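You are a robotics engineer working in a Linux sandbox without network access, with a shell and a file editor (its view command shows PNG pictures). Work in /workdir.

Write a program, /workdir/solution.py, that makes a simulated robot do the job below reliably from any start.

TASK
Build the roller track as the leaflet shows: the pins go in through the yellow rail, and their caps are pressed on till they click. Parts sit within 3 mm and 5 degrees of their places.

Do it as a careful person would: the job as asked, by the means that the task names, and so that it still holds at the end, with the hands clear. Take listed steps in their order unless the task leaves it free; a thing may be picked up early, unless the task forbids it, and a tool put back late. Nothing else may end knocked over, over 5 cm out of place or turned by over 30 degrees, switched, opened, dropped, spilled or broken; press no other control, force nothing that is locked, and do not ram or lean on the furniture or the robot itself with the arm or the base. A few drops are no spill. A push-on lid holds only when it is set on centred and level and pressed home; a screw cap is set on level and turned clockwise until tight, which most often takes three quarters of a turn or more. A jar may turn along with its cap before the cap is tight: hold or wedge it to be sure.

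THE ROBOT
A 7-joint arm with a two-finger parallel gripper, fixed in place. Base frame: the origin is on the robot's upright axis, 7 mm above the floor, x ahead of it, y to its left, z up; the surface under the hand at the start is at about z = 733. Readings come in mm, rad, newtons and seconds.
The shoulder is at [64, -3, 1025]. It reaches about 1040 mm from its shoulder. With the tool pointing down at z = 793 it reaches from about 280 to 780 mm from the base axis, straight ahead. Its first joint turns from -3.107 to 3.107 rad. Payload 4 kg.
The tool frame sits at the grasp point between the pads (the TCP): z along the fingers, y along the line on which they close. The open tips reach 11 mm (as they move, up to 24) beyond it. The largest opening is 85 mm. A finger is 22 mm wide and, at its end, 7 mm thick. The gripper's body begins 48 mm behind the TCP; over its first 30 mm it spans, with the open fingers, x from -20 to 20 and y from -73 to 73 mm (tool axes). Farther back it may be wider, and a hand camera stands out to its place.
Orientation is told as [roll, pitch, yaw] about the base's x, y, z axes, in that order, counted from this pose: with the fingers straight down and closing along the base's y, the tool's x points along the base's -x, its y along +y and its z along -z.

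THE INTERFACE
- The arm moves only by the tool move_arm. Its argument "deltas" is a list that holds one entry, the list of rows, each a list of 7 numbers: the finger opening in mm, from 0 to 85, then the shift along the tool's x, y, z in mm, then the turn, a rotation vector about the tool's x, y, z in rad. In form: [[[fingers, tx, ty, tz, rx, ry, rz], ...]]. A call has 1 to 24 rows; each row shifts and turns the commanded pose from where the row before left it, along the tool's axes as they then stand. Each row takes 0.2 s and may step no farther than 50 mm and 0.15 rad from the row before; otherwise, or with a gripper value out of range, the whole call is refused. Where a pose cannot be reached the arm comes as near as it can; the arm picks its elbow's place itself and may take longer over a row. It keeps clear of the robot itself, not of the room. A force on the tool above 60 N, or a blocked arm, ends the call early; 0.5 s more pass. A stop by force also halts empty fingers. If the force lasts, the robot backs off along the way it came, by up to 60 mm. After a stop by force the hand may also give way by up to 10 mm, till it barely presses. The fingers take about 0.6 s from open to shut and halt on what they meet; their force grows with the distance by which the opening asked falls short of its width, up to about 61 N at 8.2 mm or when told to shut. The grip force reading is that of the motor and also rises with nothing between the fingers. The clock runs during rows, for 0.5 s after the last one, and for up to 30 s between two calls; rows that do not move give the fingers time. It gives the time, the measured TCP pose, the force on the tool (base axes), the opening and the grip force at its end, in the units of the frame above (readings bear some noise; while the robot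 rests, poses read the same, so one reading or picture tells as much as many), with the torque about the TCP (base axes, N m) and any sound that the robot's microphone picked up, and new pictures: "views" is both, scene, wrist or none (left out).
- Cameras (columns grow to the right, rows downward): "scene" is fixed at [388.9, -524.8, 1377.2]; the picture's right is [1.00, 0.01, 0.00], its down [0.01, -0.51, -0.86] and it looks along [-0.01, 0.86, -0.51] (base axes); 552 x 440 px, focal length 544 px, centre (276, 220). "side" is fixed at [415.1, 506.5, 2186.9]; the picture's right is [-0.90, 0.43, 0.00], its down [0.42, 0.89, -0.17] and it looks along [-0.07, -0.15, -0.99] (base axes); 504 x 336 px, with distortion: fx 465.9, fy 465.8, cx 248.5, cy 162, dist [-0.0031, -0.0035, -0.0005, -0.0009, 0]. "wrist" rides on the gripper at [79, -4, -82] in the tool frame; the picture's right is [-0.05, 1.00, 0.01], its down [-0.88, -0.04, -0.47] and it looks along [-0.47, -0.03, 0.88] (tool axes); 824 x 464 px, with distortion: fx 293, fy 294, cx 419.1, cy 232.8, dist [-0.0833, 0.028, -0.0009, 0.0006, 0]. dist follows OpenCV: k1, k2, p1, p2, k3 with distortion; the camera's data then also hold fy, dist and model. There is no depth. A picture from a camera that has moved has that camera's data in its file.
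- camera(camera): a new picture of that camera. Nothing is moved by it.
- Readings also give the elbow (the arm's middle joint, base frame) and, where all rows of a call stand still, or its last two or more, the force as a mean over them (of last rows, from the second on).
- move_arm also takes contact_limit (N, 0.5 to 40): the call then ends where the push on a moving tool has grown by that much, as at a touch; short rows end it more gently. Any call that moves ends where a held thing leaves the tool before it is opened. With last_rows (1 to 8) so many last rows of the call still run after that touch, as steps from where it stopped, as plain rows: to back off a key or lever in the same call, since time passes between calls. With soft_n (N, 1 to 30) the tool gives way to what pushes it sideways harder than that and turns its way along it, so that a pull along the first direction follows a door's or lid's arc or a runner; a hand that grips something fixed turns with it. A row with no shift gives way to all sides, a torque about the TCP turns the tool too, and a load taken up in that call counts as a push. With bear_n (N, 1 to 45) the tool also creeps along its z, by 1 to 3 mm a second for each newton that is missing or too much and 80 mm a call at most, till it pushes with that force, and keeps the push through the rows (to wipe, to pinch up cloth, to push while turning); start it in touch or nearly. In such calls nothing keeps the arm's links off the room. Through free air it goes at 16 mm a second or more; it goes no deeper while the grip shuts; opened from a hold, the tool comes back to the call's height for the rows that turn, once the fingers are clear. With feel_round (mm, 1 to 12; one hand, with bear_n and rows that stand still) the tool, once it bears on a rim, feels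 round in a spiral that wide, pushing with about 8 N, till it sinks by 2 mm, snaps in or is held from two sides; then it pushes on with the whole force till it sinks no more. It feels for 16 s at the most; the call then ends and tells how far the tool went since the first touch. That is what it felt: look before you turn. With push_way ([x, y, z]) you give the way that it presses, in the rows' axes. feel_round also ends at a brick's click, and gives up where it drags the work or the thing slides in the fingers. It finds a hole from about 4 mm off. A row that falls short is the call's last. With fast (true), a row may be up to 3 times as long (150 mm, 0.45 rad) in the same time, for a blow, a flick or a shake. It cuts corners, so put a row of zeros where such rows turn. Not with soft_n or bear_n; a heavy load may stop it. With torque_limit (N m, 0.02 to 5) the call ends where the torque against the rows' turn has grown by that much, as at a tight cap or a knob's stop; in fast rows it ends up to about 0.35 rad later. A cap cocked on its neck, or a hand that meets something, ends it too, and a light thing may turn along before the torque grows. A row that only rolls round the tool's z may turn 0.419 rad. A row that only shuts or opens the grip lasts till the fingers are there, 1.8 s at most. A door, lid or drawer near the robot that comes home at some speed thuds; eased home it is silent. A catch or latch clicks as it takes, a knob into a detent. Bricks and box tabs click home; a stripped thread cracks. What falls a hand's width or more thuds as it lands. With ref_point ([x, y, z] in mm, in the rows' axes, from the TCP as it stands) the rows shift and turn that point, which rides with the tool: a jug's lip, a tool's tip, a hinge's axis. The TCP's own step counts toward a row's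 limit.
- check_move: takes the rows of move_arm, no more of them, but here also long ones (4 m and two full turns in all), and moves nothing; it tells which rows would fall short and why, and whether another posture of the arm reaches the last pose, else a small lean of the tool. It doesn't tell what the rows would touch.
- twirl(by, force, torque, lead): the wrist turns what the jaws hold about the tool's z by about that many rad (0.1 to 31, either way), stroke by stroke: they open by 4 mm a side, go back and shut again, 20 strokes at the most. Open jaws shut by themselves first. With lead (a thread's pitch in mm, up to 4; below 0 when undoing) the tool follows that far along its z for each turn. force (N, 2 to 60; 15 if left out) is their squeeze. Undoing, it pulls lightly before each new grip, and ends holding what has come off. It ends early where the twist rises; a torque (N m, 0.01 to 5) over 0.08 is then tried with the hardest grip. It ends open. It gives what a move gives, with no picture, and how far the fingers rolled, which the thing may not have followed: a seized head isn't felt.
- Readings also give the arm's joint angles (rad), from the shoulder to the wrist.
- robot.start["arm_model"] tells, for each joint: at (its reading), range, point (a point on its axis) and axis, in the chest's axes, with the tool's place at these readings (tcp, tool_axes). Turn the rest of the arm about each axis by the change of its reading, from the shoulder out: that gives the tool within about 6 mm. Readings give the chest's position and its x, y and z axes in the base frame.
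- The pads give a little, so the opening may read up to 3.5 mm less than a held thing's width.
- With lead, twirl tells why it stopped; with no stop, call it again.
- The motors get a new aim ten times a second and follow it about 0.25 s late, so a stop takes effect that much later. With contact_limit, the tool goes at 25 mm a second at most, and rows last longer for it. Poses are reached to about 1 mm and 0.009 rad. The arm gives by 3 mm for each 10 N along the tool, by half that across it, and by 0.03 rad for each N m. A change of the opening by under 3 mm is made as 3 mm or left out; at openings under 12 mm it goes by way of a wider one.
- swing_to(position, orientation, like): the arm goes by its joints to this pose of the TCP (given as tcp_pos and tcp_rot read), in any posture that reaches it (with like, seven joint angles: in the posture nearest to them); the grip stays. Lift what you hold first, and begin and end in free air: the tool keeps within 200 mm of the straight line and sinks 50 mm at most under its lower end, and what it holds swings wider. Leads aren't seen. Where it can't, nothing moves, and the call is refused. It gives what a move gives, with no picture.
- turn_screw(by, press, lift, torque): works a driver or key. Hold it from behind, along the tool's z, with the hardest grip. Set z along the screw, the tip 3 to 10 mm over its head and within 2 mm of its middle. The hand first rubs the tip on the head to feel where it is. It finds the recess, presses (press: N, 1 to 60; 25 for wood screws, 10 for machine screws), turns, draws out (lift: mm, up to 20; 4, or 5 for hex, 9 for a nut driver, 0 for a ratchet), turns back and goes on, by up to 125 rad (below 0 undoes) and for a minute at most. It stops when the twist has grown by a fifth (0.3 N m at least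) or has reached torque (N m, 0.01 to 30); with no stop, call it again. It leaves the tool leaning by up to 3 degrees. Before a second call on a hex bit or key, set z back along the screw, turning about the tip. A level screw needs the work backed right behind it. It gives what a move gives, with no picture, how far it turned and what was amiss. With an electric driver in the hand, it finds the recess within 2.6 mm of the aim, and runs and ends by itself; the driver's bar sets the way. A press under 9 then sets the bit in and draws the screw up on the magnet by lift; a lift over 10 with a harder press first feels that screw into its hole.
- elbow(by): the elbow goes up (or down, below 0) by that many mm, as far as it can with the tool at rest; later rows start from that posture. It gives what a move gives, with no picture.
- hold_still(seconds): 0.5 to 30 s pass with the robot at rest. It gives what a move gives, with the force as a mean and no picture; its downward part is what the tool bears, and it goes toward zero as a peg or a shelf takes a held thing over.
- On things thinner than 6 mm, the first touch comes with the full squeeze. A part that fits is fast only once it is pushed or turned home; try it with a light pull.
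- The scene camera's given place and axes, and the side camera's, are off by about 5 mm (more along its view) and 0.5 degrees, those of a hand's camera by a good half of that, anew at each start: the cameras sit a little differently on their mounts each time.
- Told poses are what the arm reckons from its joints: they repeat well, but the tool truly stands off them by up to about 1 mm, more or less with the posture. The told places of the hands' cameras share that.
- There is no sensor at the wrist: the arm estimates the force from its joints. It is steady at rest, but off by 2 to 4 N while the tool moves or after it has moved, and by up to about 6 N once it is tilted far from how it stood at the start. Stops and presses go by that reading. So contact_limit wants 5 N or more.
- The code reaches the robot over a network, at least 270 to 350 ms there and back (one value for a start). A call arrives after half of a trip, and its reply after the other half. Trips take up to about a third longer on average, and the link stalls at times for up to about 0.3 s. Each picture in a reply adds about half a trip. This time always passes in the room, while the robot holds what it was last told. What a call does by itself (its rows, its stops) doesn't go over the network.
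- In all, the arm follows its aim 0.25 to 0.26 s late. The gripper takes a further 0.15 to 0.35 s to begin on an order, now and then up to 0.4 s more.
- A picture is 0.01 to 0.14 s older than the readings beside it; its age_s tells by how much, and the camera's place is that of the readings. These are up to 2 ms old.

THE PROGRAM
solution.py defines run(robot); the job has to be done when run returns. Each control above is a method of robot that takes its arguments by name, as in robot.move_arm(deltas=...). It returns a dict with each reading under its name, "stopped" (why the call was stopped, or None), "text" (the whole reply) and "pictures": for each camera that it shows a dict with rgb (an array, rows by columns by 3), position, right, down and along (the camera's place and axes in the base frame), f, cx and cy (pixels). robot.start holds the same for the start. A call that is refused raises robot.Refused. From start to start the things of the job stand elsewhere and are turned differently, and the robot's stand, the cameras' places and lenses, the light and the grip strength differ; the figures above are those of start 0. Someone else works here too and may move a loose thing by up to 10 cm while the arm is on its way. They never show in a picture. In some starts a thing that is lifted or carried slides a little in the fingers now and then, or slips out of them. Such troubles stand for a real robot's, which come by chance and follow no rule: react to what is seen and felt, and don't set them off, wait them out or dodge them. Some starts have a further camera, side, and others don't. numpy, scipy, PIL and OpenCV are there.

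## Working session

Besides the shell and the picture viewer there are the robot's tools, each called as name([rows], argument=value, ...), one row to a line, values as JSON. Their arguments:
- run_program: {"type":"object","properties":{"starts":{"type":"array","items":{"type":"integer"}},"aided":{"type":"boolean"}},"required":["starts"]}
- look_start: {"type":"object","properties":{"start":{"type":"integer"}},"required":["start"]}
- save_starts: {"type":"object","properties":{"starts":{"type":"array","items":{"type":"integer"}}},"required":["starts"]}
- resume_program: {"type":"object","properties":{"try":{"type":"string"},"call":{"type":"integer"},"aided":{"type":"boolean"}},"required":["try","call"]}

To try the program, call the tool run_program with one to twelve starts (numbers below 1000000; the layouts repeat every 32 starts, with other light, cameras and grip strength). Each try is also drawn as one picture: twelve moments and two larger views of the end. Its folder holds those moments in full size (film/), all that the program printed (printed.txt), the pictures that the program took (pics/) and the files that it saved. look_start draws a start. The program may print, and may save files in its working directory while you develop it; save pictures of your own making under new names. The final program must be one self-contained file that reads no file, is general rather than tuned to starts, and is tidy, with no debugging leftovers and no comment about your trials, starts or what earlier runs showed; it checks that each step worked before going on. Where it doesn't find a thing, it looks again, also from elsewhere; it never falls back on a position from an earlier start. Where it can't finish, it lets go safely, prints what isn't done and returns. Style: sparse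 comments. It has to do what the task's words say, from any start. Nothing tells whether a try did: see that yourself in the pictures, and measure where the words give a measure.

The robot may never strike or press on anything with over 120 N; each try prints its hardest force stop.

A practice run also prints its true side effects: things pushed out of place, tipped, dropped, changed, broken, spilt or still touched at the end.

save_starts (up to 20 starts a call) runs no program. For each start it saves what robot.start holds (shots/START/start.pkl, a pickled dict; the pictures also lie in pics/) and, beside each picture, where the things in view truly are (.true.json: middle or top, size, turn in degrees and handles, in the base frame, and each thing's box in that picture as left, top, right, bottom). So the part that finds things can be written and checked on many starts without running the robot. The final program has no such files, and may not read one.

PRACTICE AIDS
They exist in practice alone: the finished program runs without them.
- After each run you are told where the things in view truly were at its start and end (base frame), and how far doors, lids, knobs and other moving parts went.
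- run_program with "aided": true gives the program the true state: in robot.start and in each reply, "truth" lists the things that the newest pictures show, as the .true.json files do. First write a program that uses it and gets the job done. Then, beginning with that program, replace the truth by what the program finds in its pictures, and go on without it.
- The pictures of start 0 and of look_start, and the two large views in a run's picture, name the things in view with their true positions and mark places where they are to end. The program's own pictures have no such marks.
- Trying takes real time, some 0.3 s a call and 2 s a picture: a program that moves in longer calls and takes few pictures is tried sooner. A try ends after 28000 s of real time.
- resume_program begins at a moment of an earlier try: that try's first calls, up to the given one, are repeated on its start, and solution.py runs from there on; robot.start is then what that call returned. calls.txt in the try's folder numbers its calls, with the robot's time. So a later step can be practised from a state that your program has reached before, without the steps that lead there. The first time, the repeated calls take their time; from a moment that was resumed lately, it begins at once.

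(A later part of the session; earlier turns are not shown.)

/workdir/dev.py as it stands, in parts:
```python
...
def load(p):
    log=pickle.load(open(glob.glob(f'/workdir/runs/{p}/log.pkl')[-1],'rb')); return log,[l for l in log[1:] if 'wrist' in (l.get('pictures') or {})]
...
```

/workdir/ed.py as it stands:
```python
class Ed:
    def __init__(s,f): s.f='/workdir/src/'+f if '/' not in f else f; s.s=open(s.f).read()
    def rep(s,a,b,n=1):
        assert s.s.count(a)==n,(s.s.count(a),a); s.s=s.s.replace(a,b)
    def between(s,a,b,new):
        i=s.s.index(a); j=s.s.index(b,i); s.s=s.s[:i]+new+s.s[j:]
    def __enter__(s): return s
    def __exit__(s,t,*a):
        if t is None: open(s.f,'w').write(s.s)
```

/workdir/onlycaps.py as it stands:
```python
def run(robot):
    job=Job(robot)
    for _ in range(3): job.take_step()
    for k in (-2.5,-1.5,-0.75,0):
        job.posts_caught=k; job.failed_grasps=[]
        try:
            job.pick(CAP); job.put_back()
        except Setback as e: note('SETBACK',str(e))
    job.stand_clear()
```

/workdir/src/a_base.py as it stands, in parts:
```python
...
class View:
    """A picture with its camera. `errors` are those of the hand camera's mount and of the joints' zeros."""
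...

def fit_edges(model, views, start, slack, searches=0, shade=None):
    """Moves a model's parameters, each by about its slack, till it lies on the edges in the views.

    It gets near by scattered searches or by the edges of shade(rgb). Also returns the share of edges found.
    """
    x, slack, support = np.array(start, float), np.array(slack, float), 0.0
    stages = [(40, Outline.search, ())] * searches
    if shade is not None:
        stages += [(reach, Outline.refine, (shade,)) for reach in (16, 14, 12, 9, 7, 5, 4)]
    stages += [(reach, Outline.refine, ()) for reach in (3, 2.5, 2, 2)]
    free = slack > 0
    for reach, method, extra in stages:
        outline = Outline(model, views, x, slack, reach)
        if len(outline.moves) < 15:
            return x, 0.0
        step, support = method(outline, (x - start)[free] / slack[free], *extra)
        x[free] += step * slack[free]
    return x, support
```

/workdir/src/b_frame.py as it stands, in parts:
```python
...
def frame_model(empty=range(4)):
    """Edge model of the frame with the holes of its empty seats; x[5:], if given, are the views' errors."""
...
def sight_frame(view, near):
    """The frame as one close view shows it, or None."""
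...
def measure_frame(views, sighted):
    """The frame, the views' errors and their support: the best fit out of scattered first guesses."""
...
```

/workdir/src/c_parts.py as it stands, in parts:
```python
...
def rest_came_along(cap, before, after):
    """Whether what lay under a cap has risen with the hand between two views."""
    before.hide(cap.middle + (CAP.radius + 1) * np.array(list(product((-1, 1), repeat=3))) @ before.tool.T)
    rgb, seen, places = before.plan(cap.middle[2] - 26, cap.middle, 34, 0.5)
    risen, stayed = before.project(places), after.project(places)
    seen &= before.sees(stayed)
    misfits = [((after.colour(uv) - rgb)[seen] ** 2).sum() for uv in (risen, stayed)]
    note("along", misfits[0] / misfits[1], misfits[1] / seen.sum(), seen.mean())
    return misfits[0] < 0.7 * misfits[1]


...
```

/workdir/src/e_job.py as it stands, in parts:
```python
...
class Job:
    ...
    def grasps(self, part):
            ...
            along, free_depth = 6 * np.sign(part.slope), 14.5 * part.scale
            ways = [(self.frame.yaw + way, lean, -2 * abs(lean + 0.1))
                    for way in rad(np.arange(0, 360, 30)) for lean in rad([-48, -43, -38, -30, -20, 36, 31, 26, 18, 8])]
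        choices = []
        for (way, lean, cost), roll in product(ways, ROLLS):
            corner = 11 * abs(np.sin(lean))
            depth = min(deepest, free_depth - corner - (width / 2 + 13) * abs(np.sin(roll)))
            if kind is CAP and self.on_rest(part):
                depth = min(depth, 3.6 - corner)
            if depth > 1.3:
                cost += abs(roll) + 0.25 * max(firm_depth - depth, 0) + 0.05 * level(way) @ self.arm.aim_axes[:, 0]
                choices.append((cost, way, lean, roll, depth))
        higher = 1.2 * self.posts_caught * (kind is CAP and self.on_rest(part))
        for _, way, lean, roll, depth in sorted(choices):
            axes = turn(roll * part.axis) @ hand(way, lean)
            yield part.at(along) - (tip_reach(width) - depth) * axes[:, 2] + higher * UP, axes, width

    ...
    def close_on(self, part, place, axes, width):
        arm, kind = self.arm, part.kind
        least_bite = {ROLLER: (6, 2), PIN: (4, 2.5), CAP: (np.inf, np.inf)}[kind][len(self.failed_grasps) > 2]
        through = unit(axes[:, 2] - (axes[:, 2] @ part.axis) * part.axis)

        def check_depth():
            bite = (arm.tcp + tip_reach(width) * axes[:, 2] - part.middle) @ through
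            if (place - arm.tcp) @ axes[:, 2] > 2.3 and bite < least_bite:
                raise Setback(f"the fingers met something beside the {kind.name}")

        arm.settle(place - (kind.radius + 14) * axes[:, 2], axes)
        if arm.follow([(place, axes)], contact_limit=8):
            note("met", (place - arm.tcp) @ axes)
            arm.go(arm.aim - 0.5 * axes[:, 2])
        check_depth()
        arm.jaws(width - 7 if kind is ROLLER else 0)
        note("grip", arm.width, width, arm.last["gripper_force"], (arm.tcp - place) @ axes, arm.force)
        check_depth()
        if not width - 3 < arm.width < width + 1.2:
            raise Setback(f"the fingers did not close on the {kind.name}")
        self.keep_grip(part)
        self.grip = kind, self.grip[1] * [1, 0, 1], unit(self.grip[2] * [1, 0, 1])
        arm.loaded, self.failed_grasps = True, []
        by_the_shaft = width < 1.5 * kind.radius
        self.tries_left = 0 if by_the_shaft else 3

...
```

run_program(starts=[1015,1000,371,200,335,280], aided=true)

```text
start 1015: the program ran to its end; ended at 222 s after 129 calls; force stops 0; side effects: none; picture: runs/047_start1015/film.png
truly, at the start (base frame, mm): roller middle [683.0, 328.0, 775.0], turned 52.0 degrees; axle pin middle [322.0, 742.0, 768.0], turned 119.0 degrees; roller middle [642.0, 282.0, 775.0], turned 48.0 degrees; axle pin middle [277.0, 717.0, 768.0], turned 119.0 degrees; roller middle [602.0, 237.0, 775.0], turned 48.0 degrees; axle pin middle [232.0, 692.0, 768.0], turned 119.0 degrees; roller middle [561.0, 191.0, 775.0], turned 51.0 degrees; axle pin middle [188.0, 667.0, 768.0], turned 119.0 degrees; axle cap middle [348.0, 529.0, 774.0], turned -59.0 degrees; axle cap middle [367.0, 572.0, 774.0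], turned -114.0 degrees; axle cap middle [387.0, 615.0, 774.0], turned -114.0 degrees; axle cap middle [406.0, 658.0, 774.0], turned 1.0 degrees; cap board middle [377.0, 594.0, 754.0], turned -24.0 degrees; roller board middle [622.0, 260.0, 754.0], turned 138.0 degrees
truly, at the end (base frame, mm): roller middle [683.0, 328.0, 775.0], turned 52.0 degrees; axle pin middle [322.0, 742.0, 768.0], turned 119.0 degrees; roller middle [642.0, 282.0, 775.0], turned 48.0 degrees; axle pin middle [277.0, 717.0, 768.0], turned 119.0 degrees; roller middle [602.0, 237.0, 775.0], turned 48.0 degrees; axle pin middle [232.0, 692.0, 768.0], turned 119.0 degrees; roller middle [561.0, 191.0, 775.0], turned 51.0 degrees; axle pin middle [188.0, 667.0, 768.0], turned 119.0 degrees; axle cap middle [349.0, 532.0, 774.0], turned -114.0 degrees; axle cap middle [368.0, 575.0, 774.0], turned -114.0 degrees; axle cap middle [388.0, 618.0, 774.0], turned -114.0 degrees; axle cap middle [407.0, 661.0, 774.0], turned -114.0 degrees; cap board middle [378.0, 596.0, 754.0], turned -24.0 degrees; roller board middle [622.0, 260.0, 754.0], turned 138.0 degrees; leaflet middle [763.0, 531.0, 879.0], turned -51.0 degrees; pin board middle [259.0, 698.0, 752.0], turned 119.0 degrees
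calls 130 pics 45 time 221.3 cpu 14

start 1000: the program ran to its end; ended at 240 s after 135 calls; force stops 0; side effects: none; picture: runs/047_start1000/film.png
truly, at the start (base frame, mm): roller middle [288.0, 451.0, 767.0], turned 62.0 degrees; axle pin middle [763.0, 25.0, 760.0], turned -76.0 degrees; roller middle [318.0, 506.0, 767.0], turned -118.0 degrees; axle pin middle [774.0, 76.0, 760.0], turned -12.0 degrees; roller middle [347.0, 560.0, 767.0], turned 67.0 degrees; axle pin middle [785.0, 127.0, 760.0], turned -12.0 degrees; roller middle [377.0, 615.0, 767.0], turned -119.0 degrees; axle pin middle [796.0, 178.0, 760.0], turned -14.0 degrees; axle cap middle [404.0, 334.0, 764.0], turned -56.0 degrees; axle cap middle [425.0, 381.0, 764.0], turned -22.0 degrees; axle cap middle [445.0, 428.0, 764.0], turned -115.0 degrees; axle cap middle [466.0, 476.0, 764.0], turned -115.0 degrees; pin board middle [772.0, 103.0, 744.0], turned -12.0 degrees
truly, at the end (base frame, mm): roller middle [288.0, 451.0, 767.0], turned 62.0 degrees; axle pin middle [763.0, 25.0, 760.0], turned -76.0 degrees; roller middle [318.0, 506.0, 767.0], turned -118.0 degrees; axle pin middle [774.0, 76.0, 760.0], turned -12.0 degrees; roller middle [347.0, 560.0, 767.0], turned 67.0 degrees; axle pin middle [785.0, 127.0, 760.0], turned -12.0 degrees; roller middle [377.0, 615.0, 767.0], turned -119.0 degrees; axle pin middle [796.0, 178.0, 760.0], turned -14.0 degrees; axle cap middle [404.0, 332.0, 764.0], turned -114.0 degrees; axle cap middle [424.0, 380.0, 764.0], turned 67.0 degrees; axle cap middle [445.0, 427.0, 764.0], turned 67.0 degrees; axle cap middle [465.0, 474.0, 764.0], turned 67.0 degrees; cap board middle [434.0, 403.0, 745.0], turned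 -24.0 degrees; pin board middle [772.0, 103.0, 744.0], turned -12.0 degrees; leaflet middle [788.0, 531.0, 855.0], turned -29.0 degrees; roller board middle [332.0, 533.0, 746.0], turned -28.0 degrees
calls 136 pics 45 time 240.1 cpu 21

start 371: the program ran to its end; ended at 240 s after 124 calls; force stops 0; side effects: none; picture: runs/047_start371/film.png
truly, at the start (base frame, mm): roller middle [711.0, 18.0, 769.0], turned -25.0 degrees; axle pin middle [261.0, 421.0, 762.0], turned 4.0 degrees; roller middle [739.0, 68.0, 769.0], turned -119.0 degrees; axle pin middle [308.0, 433.0, 762.0], turned 4.0 degrees; roller middle [767.0, 118.0, 769.0], turned -119.0 degrees; axle pin middle [355.0, 444.0, 762.0], turned 5.0 degrees; roller middle [795.0, 168.0, 769.0], turned -26.0 degrees; axle pin middle [401.0, 456.0, 762.0], turned 4.0 degrees; axle cap middle [436.0, 343.0, 769.0], turned 19.0 degrees; axle cap middle [482.0, 360.0, 769.0], turned 18.0 degrees; axle cap middle [528.0, 377.0, 769.0], turned 38.0 degrees; axle cap middle [574.0, 393.0, 769.0], turned 18.0 degrees; cap board middle [505.0, 368.0, 750.0], turned -70.0 degrees
truly, at the end (base frame, mm): roller middle [711.0, 18.0, 769.0], turned -25.0 degrees; axle pin middle [261.0, 421.0, 762.0], turned 4.0 degrees; roller middle [739.0, 68.0, 769.0], turned -119.0 degrees; axle pin middle [308.0, 433.0, 762.0], turned 4.0 degrees; roller middle [767.0, 118.0, 769.0], turned -119.0 degrees; axle pin middle [355.0, 444.0, 762.0], turned 5.0 degrees; roller middle [795.0, 168.0, 769.0], turned -26.0 degrees; axle pin middle [401.0, 456.0, 762.0], turned 4.0 degrees; axle cap middle [434.0, 343.0, 769.0], turned -157.0 degrees; axle cap middle [481.0, 359.0, 769.0],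 turned 18.0 degrees; axle cap middle [527.0, 376.0, 769.0], turned 18.0 degrees; axle cap middle [573.0, 392.0, 769.0], turned 18.0 degrees; cap board middle [504.0, 368.0, 750.0], turned -70.0 degrees; roller board middle [753.0, 93.0, 749.0], turned -29.0 degrees; leaflet middle [847.0, 314.0, 860.0], turned -45.0 degrees; pin board middle [329.0, 446.0, 747.0], turned -76.0 degrees
calls 125 pics 42 time 239.2 cpu 37

start 200: the program ran to its end; ended at 218 s after 128 calls; force stops 0; side effects: none; picture: runs/047_start200/film.png
truly, at the start (base frame, mm): roller middle [288.0, 451.0, 767.0], turned 62.0 degrees; axle pin middle [763.0, 25.0, 760.0], turned -76.0 degrees; roller middle [318.0, 506.0, 767.0], turned -118.0 degrees; axle pin middle [774.0, 76.0, 760.0], turned -12.0 degrees; roller middle [347.0, 560.0, 767.0], turned 67.0 degrees; axle pin middle [785.0, 127.0, 760.0], turned -12.0 degrees; roller middle [377.0, 615.0, 767.0], turned -119.0 degrees; axle pin middle [796.0, 178.0, 760.0], turned -14.0 degrees; axle cap middle [404.0, 334.0, 764.0], turned -56.0 degrees; axle cap middle [425.0, 381.0, 764.0], turned -22.0 degrees; axle cap middle [445.0, 428.0, 764.0], turned -115.0 degrees; axle cap middle [466.0, 476.0, 764.0], turned -115.0 degrees
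truly, at the end (base frame, mm): roller middle [288.0, 451.0, 767.0], turned 62.0 degrees; axle pin middle [763.0, 25.0, 760.0], turned -76.0 degrees; roller middle [318.0, 506.0, 767.0], turned -118.0 degrees; axle pin middle [774.0, 76.0, 760.0], turned -12.0 degrees; roller middle [347.0, 560.0, 767.0], turned 67.0 degrees; axle pin middle [785.0, 127.0, 760.0], turned -12.0 degrees; roller middle [377.0, 615.0, 767.0], turned -119.0 degrees; axle pin middle [796.0, 178.0, 760.0], turned -14.0 degrees; axle cap middle [405.0, 333.0, 764.0], turned 67.0 degrees; axle cap middle [424.0, 381.0, 764.0], turned 67.0 degrees; axle cap middle [445.0, 428.0, 764.0], turned 67.0 degrees; axle cap middle [466.0, 475.0, 764.0], turned 68.0 degrees; cap board middle [435.0, 404.0, 745.0], turned -24.0 degrees; pin board middle [772.0, 103.0, 744.0], turned -12.0 degrees; leaflet middle [788.0, 531.0, 855.0], turned -29.0 degrees; roller board middle [332.0, 533.0, 746.0], turned -28.0 degrees
calls 129 pics 45 time 217.4 cpu 14

start 335: the program ran to its end; ended at 230 s after 131 calls; force stops 0; side effects: none; picture: runs/047_start335/film.png
truly, at the start (base frame, mm): roller middle [647.0, 109.0, 775.0], turned 150.0 degrees; axle pin middle [174.0, 563.0, 768.0], turned -66.0 degrees; roller middle [679.0, 159.0, 775.0], turned 57.0 degrees; axle pin middle [220.0, 584.0, 768.0], turned -66.0 degrees; roller middle [711.0, 209.0, 775.0], turned -123.0 degrees; axle pin middle [265.0, 604.0, 768.0], turned -66.0 degrees; roller middle [743.0, 260.0, 775.0], turned 57.0 degrees; axle pin middle [311.0, 625.0, 768.0], turned -66.0 degrees; axle cap middle [205.0, 394.0, 773.0], turned 13.0 degrees; axle cap middle [255.0, 405.0, 773.0], turned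 13.0 degrees; axle cap middle [305.0, 416.0, 773.0], turned -100.0 degrees; axle cap middle [355.0, 427.0, 773.0], turned 13.0 degrees; cap board middle [280.0, 411.0, 754.0], turned -77.0 degrees; pin board middle [239.0, 601.0, 752.0], turned -66.0 degrees
truly, at the end (base frame, mm): roller middle [647.0, 109.0, 775.0], turned 150.0 degrees; axle pin middle [174.0, 563.0, 768.0], turned -66.0 degrees; roller middle [679.0, 159.0, 775.0], turned 57.0 degrees; axle pin middle [220.0, 584.0, 768.0], turned -66.0 degrees; roller middle [711.0, 209.0, 775.0], turned -123.0 degrees; axle pin middle [265.0, 604.0, 768.0], turned -66.0 degrees; roller middle [743.0, 260.0, 775.0], turned 57.0 degrees; axle pin middle [311.0, 625.0, 768.0], turned -66.0 degrees; axle cap middle [207.0, 396.0, 773.0], turned 13.0 degrees; axle cap middle [257.0, 406.0, 773.0], turned 13.0 degrees; axle cap middle [306.0, 417.0, 773.0], turned -168.0 degrees; axle cap middle [357.0, 428.0, 773.0], turned 13.0 degrees; cap board middle [282.0, 411.0, 754.0], turned -77.0 degrees; leaflet middle [644.0, 590.0, 867.0], turned -62.0 degrees; pin board middle [239.0, 601.0, 752.0], turned -66.0 degrees; roller board middle [695.0, 184.0, 754.0], turned -33.0 degrees
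calls 132 pics 45 time 230.1 cpu 14

start 280: the program ran to its end; ended at 237 s after 126 calls; force stops 0; side effects: none; picture: runs/047_start280/film.png
truly, at the start (base frame, mm): roller middle [658.0, 164.0, 767.0], turned 32.0 degrees; axle pin middle [239.0, 568.0, 760.0], turned 149.0 degrees; roller middle [609.0, 133.0, 767.0], turned 32.0 degrees; axle pin middle [194.0, 512.0, 753.0], turned -34.0 degrees; roller middle [559.0, 102.0, 767.0], turned 32.0 degrees; axle pin middle [172.0, 474.0, 753.0], turned -38.0 degrees; roller middle [510.0, 71.0, 767.0], turned -153.0 degrees; axle pin middle [157.0, 447.0, 760.0], turned 149.0 degrees; axle cap middle [301.0, 348.0, 767.0], turned 162.0 degrees; axle cap middle [317.0, 396.0, 767.0], turned -57.0 degrees; axle cap middle [333.0, 444.0, 767.0], turned -71.0 degrees; axle cap middle [349.0, 493.0, 767.0], turned -43.0 degrees; roller board middle [584.0, 118.0, 746.0], turned 122.0 degrees; leaflet middle [710.0, 444.0, 865.0], turned -58.0 degrees; cap board middle [325.0, 420.0, 747.0], turned -18.0 degrees
truly, at the end (base frame, mm): roller middle [658.0, 164.0, 767.0], turned 32.0 degrees; axle pin middle [239.0, 568.0, 760.0], turned 149.0 degrees; roller middle [609.0, 133.0, 767.0], turned 32.0 degrees; axle pin middle [194.0, 512.0, 753.0], turned -34.0 degrees; roller middle [559.0, 102.0, 767.0], turned 32.0 degrees; axle pin middle [172.0, 474.0, 753.0], turned -38.0 degrees; roller middle [510.0, 71.0, 767.0], turned -153.0 degrees; axle pin middle [157.0, 447.0, 760.0], turned 149.0 degrees; axle cap middle [301.0, 351.0, 767.0], turned -110.0 degrees; axle cap middle [318.0, 399.0, 767.0], turned 71.0 degrees; axle cap middle [334.0, 448.0, 767.0], turned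 71.0 degrees; axle cap middle [350.0, 496.0, 767.0], turned 71.0 degrees; cap board middle [326.0, 423.0, 747.0], turned -18.0 degrees; roller board middle [584.0, 118.0, 746.0], turned 122.0 degrees; leaflet middle [710.0, 444.0, 865.0], turned -58.0 degrees; pin board middle [204.0, 503.0, 744.0], turned 146.0 degrees
calls 127 pics 45 time 236.8 cpu 34
```

```bash
cd /workdir && for d in runs/047_*; do echo $d; grep -E "frame|pick|grip|along|SETB|met" $d/notes.txt | sed -E 's/^#[0-9]+ //; s/pick cap <[^ ]+ [^ ]+ /P /; s/(grip [^ ]+ [^ ]+) [^ ]+ \[[^ ]+ [^ ]+ ([^ ]+)\].*/\1 \2/; s/SETBACK the //' | tr '\n' ' ' | sed 's/ P /\n  /g'; echo; done
```

```text
runs/047_start1000
frame [581.6 303.3 777.8 0.83 1.0 3.1 1.7 2.3 -0.58 0.61 0.05 0.00 -0.11 0.58 0.51 0.51 -0.61 0.00] 0.95
  s2 @0.78 err[-0.78 0.09 -0.03]> 0.78 grip 21.50 22.00 -0.79 along 8.63 116.50 0.57
  s1 @0.70 err[-0.35 -0.18 0.63]> 0.79 grip 22.00 22.00 0.20 along 6.41 198.06 0.58
  s0 @0.74 err[-0.28 0.49 -0.11]> 0.78 grip 22.00 22.00 0.21 along 11.03 80.83 0.59
  s1 @0.76 err[0.10 0.14 -0.09]> 0.81 grip 22.00 22.00 -0.92 along 2.50 594.43 0.59 
runs/047_start1015
frame [493.2 429.5 785.1 0.82 0.98 1.3 -2.3 1.7 0.35 -4.2 2.2 0.00 0.68 -0.45 0.73 7.2 0.78 0.00] 0.93
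  s1 @0.77 err[-2.7 0.07 -0.04]> 0.78 grip 21.60 21.63 0.09 along 7.65 134.30 0.57
  s0 @0.71 err[-3.6 0.26 -0.36]> 0.77 grip 21.60 21.63 0.04 along 5.02 227.49 0.59
  s1 @0.72 err[-3.1 -0.33 -0.46]> 0.79 grip 21.60 21.63 -0.18 along 8.35 121.15 0.58
  s1 @0.71 err[-2.9 0.56 -0.50]> 0.72 grip 21.60 21.63 -0.01 along 13.13 75.04 0.59 
runs/047_start200
frame [581.4 303.9 777.6 0.84 1.00 1.1 -1.5 2.4 5.3 2.7 -1.5 0.00 0.22 0.02 -1.1 -0.74 -0.23 0.00] 0.95
  s2 @0.72 err[-0.55 -0.36 -0.63]> 0.76 grip 22.10 21.96 -1.6 along 8.54 132.62 0.60
  s0 @0.73 err[-0.15 -0.86 -0.47]> 0.76 grip 22.10 21.96 -0.31 along 12.67 84.73 0.60
  s1 @0.74 err[0.30 0.06 -0.71]> 0.84 grip 21.60 21.96 -0.24 along 3.30 402.66 0.60
  s1 @0.73 err[0.16 -0.60 -0.40]> 0.79 grip 22.10 21.96 -0.49 along 13.31 85.81 0.60 
runs/047_start280
frame [470.9 291.8 776.2 0.73 0.94 0.68 2.7 -2.0 1.6 -6.1 4.5 0.00 1.2 -1.1 1.6 -1.5 -0.54 0.00] 0.89
  s-0 @0.69 err[-0.17 -0.67 -0.95]> 0.74 grip 20.30 20.63 -1.4 along 11.09 54.40 0.51
  s1 @0.67 err[0.33 -0.48 -0.19]> 0.65 grip 20.80 20.63 -0.38 along 12.01 62.83 0.50
  s1 @0.62 err[-0.42 -0.37 -0.35]> 0.63 grip 20.80 20.63 -0.16 along 6.74 104.03 0.51
  s-0 @0.65 err[-0.13 -0.02 -0.23]> 0.65 grip 20.80 20.63 -0.36 along 4.47 239.73 0.51 
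runs/047_start335
  !! find_frame>view_from>travel>raise_elbow None {'out of reach, approached as far as the arm can': 'row 1'} frame [451.1 346.5 785.2 0.82 0.96 0.20 0.52 1.7 3.7 -1.4 0.02 0.00 0.49 -2.5 -1.1 -2.5 2.9 0.00] 0.94
  s1 @0.75 err[0.79 0.49 0.33]> 0.73 grip 21.20 21.10 -1.1 along 8.49 166.74 0.59
  s1 @0.77 err[1.1 1.1 0.51]> 0.78 grip 21.20 21.10 0.27 along 10.58 125.14 0.59
  s1 @0.73 err[0.24 1.3 -0.10]> 0.77 grip 20.80 21.10 -0.13 along 8.11 170.12 0.59
  s1 @0.74 err[-0.11 0.68 0.47]> 0.77 grip 20.80 21.10 -0.87 along 11.39 103.82 0.59 
runs/047_start371
frame [552.0 160.6 777.9 0.72 0.93 2.1 -1.6 -6.2 -2.7 -2.3 1.9 0.00 -2.3 -0.98 0.02 -4.2 -2.3 0.00] 0.91
  s1 @0.68 err[3.1 0.91 -1.7]> 0.74 grip 22.00 20.36 -0.56 fingers did not close on the cap
  s1 @0.65 err[3.0 1.1 -1.5]> 0.69 grip 20.50 20.36 -1.6 along 5.17 251.82 0.58
  s1 @0.68 err[3.0 0.78 -1.1]> 0.77 grip 20.50 20.36 -0.38 along 4.37 343.34 0.58
  s0 @0.61 err[2.8 0.47 -1.5]> 0.69 grip 20.50 20.36 -0.52 along 11.64 89.76 0.58 
```

```bash
cd /workdir && sed -i 's/3.6 - corner/3.8 - corner/' src/e_job.py && sed -i 's/(-2.5,-1.5,-0.75,0)/(-4.5,-3.7,-3.2,-2.7,-2.2)/' onlycaps.py && python3 build.py onlycaps.py logger.py && sed -i 's/arm.width < width + 1.2/arm.width < width + 5/' solution.py && grep -c "width + 5" solution.py
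```

```text
1
```

run_program(starts=[1015,280,200], aided=true)

```text
start 1015: the program ran to its end; ended at 236 s after 137 calls; force stops 0; side effects: none; picture: runs/048_start1015/film.png
truly, at the start (base frame, mm): roller middle [683.0, 328.0, 775.0], turned 52.0 degrees; axle pin middle [322.0, 742.0, 768.0], turned 119.0 degrees; roller middle [642.0, 282.0, 775.0], turned 48.0 degrees; axle pin middle [277.0, 717.0, 768.0], turned 119.0 degrees; roller middle [602.0, 237.0, 775.0], turned 48.0 degrees; axle pin middle [232.0, 692.0, 768.0], turned 119.0 degrees; roller middle [561.0, 191.0, 775.0], turned 51.0 degrees; axle pin middle [188.0, 667.0, 768.0], turned 119.0 degrees; axle cap middle [348.0, 529.0, 774.0], turned -59.0 degrees; axle cap middle [367.0, 572.0, 774.0], turned -114.0 degrees; axle cap middle [387.0, 615.0, 774.0], turned -114.0 degrees; axle cap middle [406.0, 658.0, 774.0], turned 1.0 degrees; cap board middle [377.0, 594.0, 754.0], turned -24.0 degrees; roller board middle [622.0, 260.0, 754.0], turned 138.0 degrees
truly, at the end (base frame, mm): roller middle [683.0, 328.0, 775.0], turned 52.0 degrees; axle pin middle [322.0, 742.0, 768.0], turned 119.0 degrees; roller middle [642.0, 282.0, 775.0], turned 48.0 degrees; axle pin middle [277.0, 717.0, 768.0], turned 119.0 degrees; roller middle [602.0, 237.0, 775.0], turned 48.0 degrees; axle pin middle [232.0, 692.0, 768.0], turned 119.0 degrees; roller middle [561.0, 191.0, 775.0], turned 51.0 degrees; axle pin middle [188.0, 667.0, 768.0], turned 119.0 degrees; axle cap middle [348.0, 532.0, 774.0], turned -48.0 degrees; axle cap middle [367.0, 575.0, 774.0], turned -112.0 degrees; axle cap middle [385.0, 618.0, 774.0], turned -112.0 degrees;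 axle cap middle [403.0, 662.0, 774.0], turned -112.0 degrees; cap board middle [376.0, 597.0, 754.0], turned -23.0 degrees; roller board middle [622.0, 260.0, 754.0], turned 138.0 degrees; leaflet middle [763.0, 531.0, 879.0], turned -51.0 degrees; pin board middle [259.0, 698.0, 752.0], turned 119.0 degrees
calls 138 pics 49 time 236.0 cpu 17

start 280: the program ran to its end; ended at 281 s after 154 calls; force stops 0; side effects: none; picture: runs/048_start280/film.png
truly, at the start (base frame, mm): roller middle [658.0, 164.0, 767.0], turned 32.0 degrees; axle pin middle [239.0, 568.0, 760.0], turned 149.0 degrees; roller middle [609.0, 133.0, 767.0], turned 32.0 degrees; axle pin middle [194.0, 512.0, 753.0], turned -34.0 degrees; roller middle [559.0, 102.0, 767.0], turned 32.0 degrees; axle pin middle [172.0, 474.0, 753.0], turned -38.0 degrees; roller middle [510.0, 71.0, 767.0], turned -153.0 degrees; axle pin middle [157.0, 447.0, 760.0], turned 149.0 degrees; axle cap middle [301.0, 348.0, 767.0], turned 162.0 degrees; axle cap middle [317.0, 396.0, 767.0], turned -57.0 degrees; axle cap middle [333.0, 444.0, 767.0], turned -71.0 degrees; axle cap middle [349.0, 493.0, 767.0], turned -43.0 degrees; roller board middle [584.0, 118.0, 746.0], turned 122.0 degrees; leaflet middle [710.0, 444.0, 865.0], turned -58.0 degrees; cap board middle [325.0, 420.0, 747.0], turned -18.0 degrees
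truly, at the end (base frame, mm): roller middle [658.0, 164.0, 767.0], turned 32.0 degrees; axle pin middle [239.0, 568.0, 760.0], turned 149.0 degrees; roller middle [609.0, 133.0, 767.0], turned 32.0 degrees; axle pin middle [194.0, 512.0, 753.0], turned -34.0 degrees; roller middle [559.0, 102.0, 767.0], turned 32.0 degrees; axle pin middle [172.0, 474.0, 753.0], turned -38.0 degrees; roller middle [510.0, 71.0, 767.0], turned -153.0 degrees; axle pin middle [157.0, 447.0, 760.0], turned 149.0 degrees; axle cap middle [301.0, 348.0, 767.0], turned -109.0 degrees; axle cap middle [317.0, 397.0, 767.0], turned 70.0 degrees; axle cap middle [333.0, 445.0, 767.0], turned -108.0 degrees; axle cap middle [349.0, 494.0, 767.0], turned -108.0 degrees; cap board middle [325.0, 421.0, 747.0], turned -18.0 degrees; roller board middle [584.0, 118.0, 746.0], turned 122.0 degrees; leaflet middle [710.0, 444.0, 865.0], turned -58.0 degrees; pin board middle [204.0, 503.0, 744.0], turned 146.0 degrees
calls 155 pics 51 time 280.4 cpu 39

start 200: the program ran to its end; ended at 255 s after 151 calls; force stops 0; side effects: none; picture: runs/048_start200/film.png
truly, at the start (base frame, mm): roller middle [288.0, 451.0, 767.0], turned 62.0 degrees; axle pin middle [763.0, 25.0, 760.0], turned -76.0 degrees; roller middle [318.0, 506.0, 767.0], turned -118.0 degrees; axle pin middle [774.0, 76.0, 760.0], turned -12.0 degrees; roller middle [347.0, 560.0, 767.0], turned 67.0 degrees; axle pin middle [785.0, 127.0, 760.0], turned -12.0 degrees; roller middle [377.0, 615.0, 767.0], turned -119.0 degrees; axle pin middle [796.0, 178.0, 760.0], turned -14.0 degrees; axle cap middle [404.0, 334.0, 764.0], turned -56.0 degrees; axle cap middle [425.0, 381.0, 764.0],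 turned -22.0 degrees; axle cap middle [445.0, 428.0, 764.0], turned -115.0 degrees; axle cap middle [466.0, 476.0, 764.0], turned -115.0 degrees
truly, at the end (base frame, mm): roller middle [288.0, 451.0, 767.0], turned 62.0 degrees; axle pin middle [763.0, 25.0, 760.0], turned -76.0 degrees; roller middle [318.0, 506.0, 767.0], turned -118.0 degrees; axle pin middle [774.0, 76.0, 760.0], turned -12.0 degrees; roller middle [347.0, 560.0, 767.0], turned 67.0 degrees; axle pin middle [785.0, 127.0, 760.0], turned -12.0 degrees; roller middle [377.0, 615.0, 767.0], turned -119.0 degrees; axle pin middle [796.0, 178.0, 760.0], turned -14.0 degrees; axle cap middle [405.0, 333.0, 765.0], turned 67.0 degrees; axle cap middle [425.0, 381.0, 764.0], turned 67.0 degrees; axle cap middle [445.0, 428.0, 764.0], turned 67.0 degrees; axle cap middle [466.0, 475.0, 764.0], turned 67.0 degrees; cap board middle [435.0, 404.0, 745.0], turned -23.0 degrees; pin board middle [772.0, 103.0, 744.0], turned -12.0 degrees; leaflet middle [788.0, 531.0, 855.0], turned -29.0 degrees; roller board middle [332.0, 533.0, 746.0], turned -28.0 degrees
calls 152 pics 50 time 254.6 cpu 20
```

```bash
cd /workdir && for d in runs/048_*; do echo $d; grep -E "pick|grip|along|SETB|met" $d/notes.txt | sed -E 's/^#[0-9]+ //; s/pick cap <[^ ]+ [^ ]+ /P /; s/(grip [^ ]+ [^ ]+) [^ ]+ \[[^ ]+ [^ ]+ ([^ ]+)\].*/\1 \2/; s/SETBACK the //' | tr '\n' ' ' | sed 's/ P /\n  /g'; echo; done
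```

```text
runs/048_start1015
P s2 @0.76 err[-2.4 -0.41 -1.9]> 0.75 grip 21.60 21.57 -0.60 along 0.35 854.36 0.57 cap's post came up with it
  s1 @0.76 err[-3.0 -0.13 -2.6]> 0.83 grip 21.60 21.57 -0.46 along 0.23 747.24 0.58 cap's post came up with it
  s2 @0.74 err[-2.2 -0.50 -2.5]> 0.80 grip 21.60 21.57 0.18 along 0.54 973.05 0.57 cap's post came up with it
  s1 @0.72 err[-2.7 -0.18 -2.2]> 0.78 grip 21.60 21.57 -0.81 along 11.95 80.55 0.58
  s1 @0.73 err[-2.6 -0.58 -2.1]> 0.78 grip 21.60 21.57 -0.05 along 3.47 368.50 0.59 
runs/048_start200
P s1 @0.77 err[-0.19 -0.70 -0.54]> 0.80 grip 23.30 21.97 -0.44 along 0.24 1015.72 0.58 cap's post came up with it
  s1 @0.74 err[0.47 -0.54 -0.63]> 0.80 grip 23.30 21.97 -0.21 along 0.30 872.95 0.59 cap's post came up with it
  s1 @0.71 err[0.06 -0.77 -0.34]> 0.81 grip 23.30 21.97 0.09 along 9.17 108.64 0.60
  s1 @0.74 err[0.38 -1.1 -1.1]> 0.79 grip 21.10 21.97 -1.5 along 10.91 91.41 0.60
  s1 @0.73 err[0.36 -1.2 -0.04]> 0.82 grip 21.60 21.97 -0.71 along 6.76 180.02 0.60 
runs/048_start280
P s0 @0.70 err[-0.59 -0.75 0.32]> 0.54 grip 23.10 20.67 0.10 along 0.29 694.94 0.48 cap's post came up with it
  s0 @0.65 err[-0.27 -0.64 0.34]> 0.65 grip 20.80 20.67 -1.9 along 8.22 78.25 0.50
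  s0 @0.79 err[-0.19 -0.46 0.12]> 0.65 grip 20.30 20.67 -1.6 along 7.65 92.56 0.50
  s1 @0.67 err[-0.35 0.16 0.28]> 0.63 grip 20.30 20.67 -0.85 along 2.67 285.23 0.50
  s1 @0.71 err[0.39 -0.23 0.34]> 0.62 grip 20.80 20.67 -0.45 along 10.63 68.04 0.51 
```

```bash
cd /workdir && grep -h "frame \[" runs/04[78]_start1015/notes.txt runs/04[78]_start280/notes.txt runs/04[78]_start200/notes.txt; sed -i 's/return misfits\[0\] < 0.7 \* misfits\[1\]/return misfits[0] < misfits[1]/' src/c_parts.py
```

```text
#17 frame [493.2 429.5 785.1 0.82 0.98 1.3 -2.3 1.7 0.35 -4.2 2.2 0.00 0.68 -0.45 0.73 7.2 0.78 0.00] 0.93
#17 frame [492.9 430.3 783.3 0.83 0.98 1.0 -2.3 2.8 0.55 -3.2 2.2 0.00 2.6 -2.1 0.03 7.6 -1.0 0.00] 0.92
#17 frame [470.9 291.8 776.2 0.73 0.94 0.68 2.7 -2.0 1.6 -6.1 4.5 0.00 1.2 -1.1 1.6 -1.5 -0.54 0.00] 0.89
#17 frame [471.0 291.8 776.6 0.73 0.94 0.66 2.7 -2.7 1.3 -6.0 2.5 0.00 1.1 -0.87 1.3 -1.2 -0.56 0.00] 0.90
#17 frame [581.4 303.9 777.6 0.84 1.00 1.1 -1.5 2.4 5.3 2.7 -1.5 0.00 0.22 0.02 -1.1 -0.74 -0.23 0.00] 0.95
#17 frame [581.2 304.2 777.4 0.83 1.00 1.5 -1.4 2.4 5.7 1.4 -0.23 0.00 0.24 -0.27 -0.73 -1.2 -0.59 0.00] 0.95
```

```bash
cd /workdir && python3 - <<'EOF'
from ed import Ed
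with Ed('a_base.py') as e:
    e.rep('searches=0, shade=None):','searches=0, shade=None, expected=None):')
    e.rep('''    free = slack > 0
''','''    free, expected = slack > 0, start if expected is None else expected
''')
    e.rep('(x - start)[free]','(x - expected)[free]')
EOF
cat > tjo6.py <<'EOF'
from dev import *
stiff = np.r_[5, 5, 8, 0.03, 0.04, [3] * 3, [0.006] * 3, [0] * 7]; jointed = np.r_[stiff[:12], [0.002] * 5, 0]
sc=np.r_[1,1,1,1000,100,1,1,1,[1000]*10]
for s in sys.argv[1:]:
    out=[]
    for p in sorted(glob.glob(f'runs/*_start{s}/log.pkl'))[-4:]:
        L=pickle.load(open(p,'rb'))
        R=[r for r in L[1:] if 'find_frame' in r.get('_tag','') and 'view_from' in r.get('_tag','') and 'wrist' in (r.get('pictures') or {})][:7]
        if len(R)<7: continue
        V=[View(r,'wrist',L[0]['arm_model']) for r in R]; del L
        f,e,s0=measure_frame(V,sight_frame(V[0],V[0].tcp)); x=y=np.r_[f.x,e]
        for _ in range(2): y,s1=fit_edges(frame_model(),V,y,jointed,expected=np.r_[y[:5],np.zeros(13)])
        out.append([np.r_[x*sc,s0],np.r_[y*sc,s1]])
    A=np.array(out)[:,:,[2,4,5,6,7,8,9,10,12,13,14,15,16,18]]; print(s,len(A)); print(A.mean(0)); print(np.ptp(A,axis=0))
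EOF
export OMP_NUM_THREADS=1 OPENBLAS_NUM_THREADS=1; (python3 tjo6.py 1015 280 200 >/tmp/a & python3 tjo6.py 371 136 1000 335 >/tmp/b; wait); cat /tmp/a /tmp/b
```

```text
1015 3
[[784.19  98.2    1.2   -2.35   2.23   0.33  -3.74   1.6    1.72  -0.9    0.18   7.38   0.11   0.93]
 [784.43  98.19   0.99  -2.32   2.23   0.53  -2.76   0.74   1.39  -0.47   0.23   7.02   0.39   0.93]]
[[1.69 0.25 0.28 0.11 1.12 0.38 0.85 2.06 1.83 2.02 0.94 0.43 1.76 0.01]
 [1.23 0.26 0.27 0.12 1.07 0.51 0.9  1.78 1.08 1.69 0.71 0.42 1.16 0.01]]
280 3
[[776.37  93.8    0.28   2.67  -2.2    1.24  -4.26   1.43   1.02   0.03   1.8   -1.81  -0.66   0.9 ]
 [776.45  93.81   0.23   2.58  -2.19   1.18  -3.99   1.38   0.91   0.07   1.45  -1.82  -0.21   0.9 ]]
[[0.37 0.28 1.11 0.08 0.88 0.63 5.18 6.32 0.85 2.74 1.56 1.34 0.51 0.01]
 [0.31 0.28 0.98 0.02 0.84 0.51 4.46 5.36 0.24 2.17 1.   1.16 0.29 0.01]]
200 3
[[777.5   99.79   1.25  -1.41   2.41   5.49   2.26  -1.16   0.43   0.52  -1.14  -1.16  -0.18   0.95]
 [777.58  99.8    1.33  -1.43   2.4    5.41   1.9   -0.9    0.18   0.41  -0.9   -1.03  -0.23   0.95]]
[[0.24 0.23 0.46 0.16 0.13 0.38 1.52 1.78 0.68 2.11 1.01 0.78 0.98 0.  ]
 [0.22 0.23 0.38 0.16 0.17 0.38 1.18 1.06 0.48 1.72 0.68 0.61 0.79 0.  ]]
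371 2
[[777.94  92.31   1.64  -1.43  -5.94  -2.48  -0.41  -0.58  -1.68   0.2   -0.87  -4.38  -1.39   0.91]
 [777.91  92.3    1.67  -1.41  -5.93  -2.33  -0.55  -0.3   -1.59   0.13  -0.94  -4.29  -1.28   0.91]]
[[0.28 0.41 1.1  0.37 0.42 0.16 4.92 6.58 1.27 3.08 1.72 0.87 1.68 0.  ]
 [0.18 0.41 0.81 0.36 0.52 0.45 3.62 5.23 0.92 2.47 1.22 0.45 1.36 0.01]]
136 2
[[778.36  99.47  -0.09   0.48   5.23   5.14   6.13   3.25  -0.33   2.41   0.15  -2.8    1.68   0.93]
 [778.13  99.52   0.06   0.41   5.19   4.94   5.39   3.54  -0.14   2.04   0.29  -2.6    1.37   0.93]]
[[0.55 0.44 0.48 0.17 1.43 0.38 1.8  1.06 0.14 2.33 0.07 0.75 0.77 0.  ]
 [0.42 0.44 0.34 0.15 1.35 0.36 1.14 0.67 0.18 1.92 0.01 0.56 0.59 0.  ]]
1000 2
[[778.17  99.69   2.84   1.93   2.77  -0.25   1.8   -1.35  -0.38   1.17   0.31   0.72   0.23   0.95]
 [778.09  99.7    2.85   1.91   2.77  -0.3    1.74  -1.33  -0.22   1.1    0.22   0.72   0.21   0.96]]
[[0.73 0.65 0.61 0.39 1.01 0.66 2.41 2.91 0.63 1.22 0.38 0.39 1.68 0.  ]
 [0.55 0.63 0.54 0.39 1.01 0.57 2.08 2.77 0.4  1.11 0.29 0.46 1.35 0.  ]]
335 2
[[784.54  95.8    0.19   0.42   2.17   3.59  -1.36   0.01   0.61  -3.04  -0.25  -2.44   1.9    0.94]
 [784.53  95.81   0.13   0.39   2.17   3.46  -1.13  -0.26   0.39  -2.77   0.22  -2.46   1.51   0.94]]
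[[1.24 0.2  0.04 0.2  0.88 0.17 0.13 0.09 0.18 1.01 1.66 0.17 1.97 0.  ]
 [1.07 0.19 0.01 0.18 0.83 0.1  0.03 0.03 0.26 0.72 1.04 0.06 1.28 0.  ]]
```

```bash
cd /workdir && python3 - <<'EOF'
from ed import Ed
with Ed('a_base.py') as e:
    e.rep('searches=0, shade=None, expected=None):','searches=0, shade=None):')
    e.rep('''    free, expected = slack > 0, start if expected is None else expected
''','''    free = slack > 0
''')
    e.rep('(x - expected)[free]','(x - start)[free]')
EOF
python3 build.py logger.py; cp -r src src_v8; cat rs.sh; cat final.py
```

```text
for d in runs/$1_*; do echo $d $(grep -c SETBACK $d/notes.txt) rounds: $(awk '/ round /{n++} /SNAP/{printf "%d ", n; n=0}' $d/notes.txt); done
import glob,re,ast
src=''.join(open(f).read() for f in sorted(glob.glob('/workdir/src/*.py')))
src=''.join(l for l in src.splitlines(True) if not l.strip().startswith('note('))
assert 'note(' not in src
open('/workdir/solution.py','w').write(src); tree=ast.parse(src)
# unused locals / names
for fn in ast.walk(tree):
    if isinstance(fn,ast.FunctionDef):
        st={n.id for n in ast.walk(fn) if isinstance(n,ast.Name) and isinstance(n.ctx,ast.Store)}|{a.arg for a in fn.args.args}
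        ld={n.id for n in ast.walk(fn) if isinstance(n,ast.Name) and isinstance(n.ctx,ast.Load)}
        u=st-ld-{'_','self'}
        if u: print('unused local',fn.name,u)
loads={n.id for n in ast.walk(tree) if isinstance(n,ast.Name) and isinstance(n.ctx,ast.Load)}|{n.attr for n in ast.walk(tree) if isinstance(n,ast.Attribute) and isinstance(n.ctx,ast.Load)}
for n in ast.walk(tree):
    if isinstance(n,(ast.FunctionDef,ast.ClassDef)) and n.name not in loads and n.name not in('run','__init__'): print('unused def',n.name)
    if isinstance(n,ast.Attribute) and isinstance(n.ctx,ast.Store) and n.attr not in loads: print('unused attr',n.attr)
    if isinstance(n,ast.Name) and isinstance(n.ctx,ast.Store) and n.id not in loads and n.id!='_': print('unused name',n.id)
    if isinstance(n,(ast.Import,ast.ImportFrom)):
        for a in n.names:
            if (a.asname or a.name) not in loads: print('unused import',a.name)
print(len(src.splitlines()),'lines; longest',max(map(len,src.splitlines())))
```

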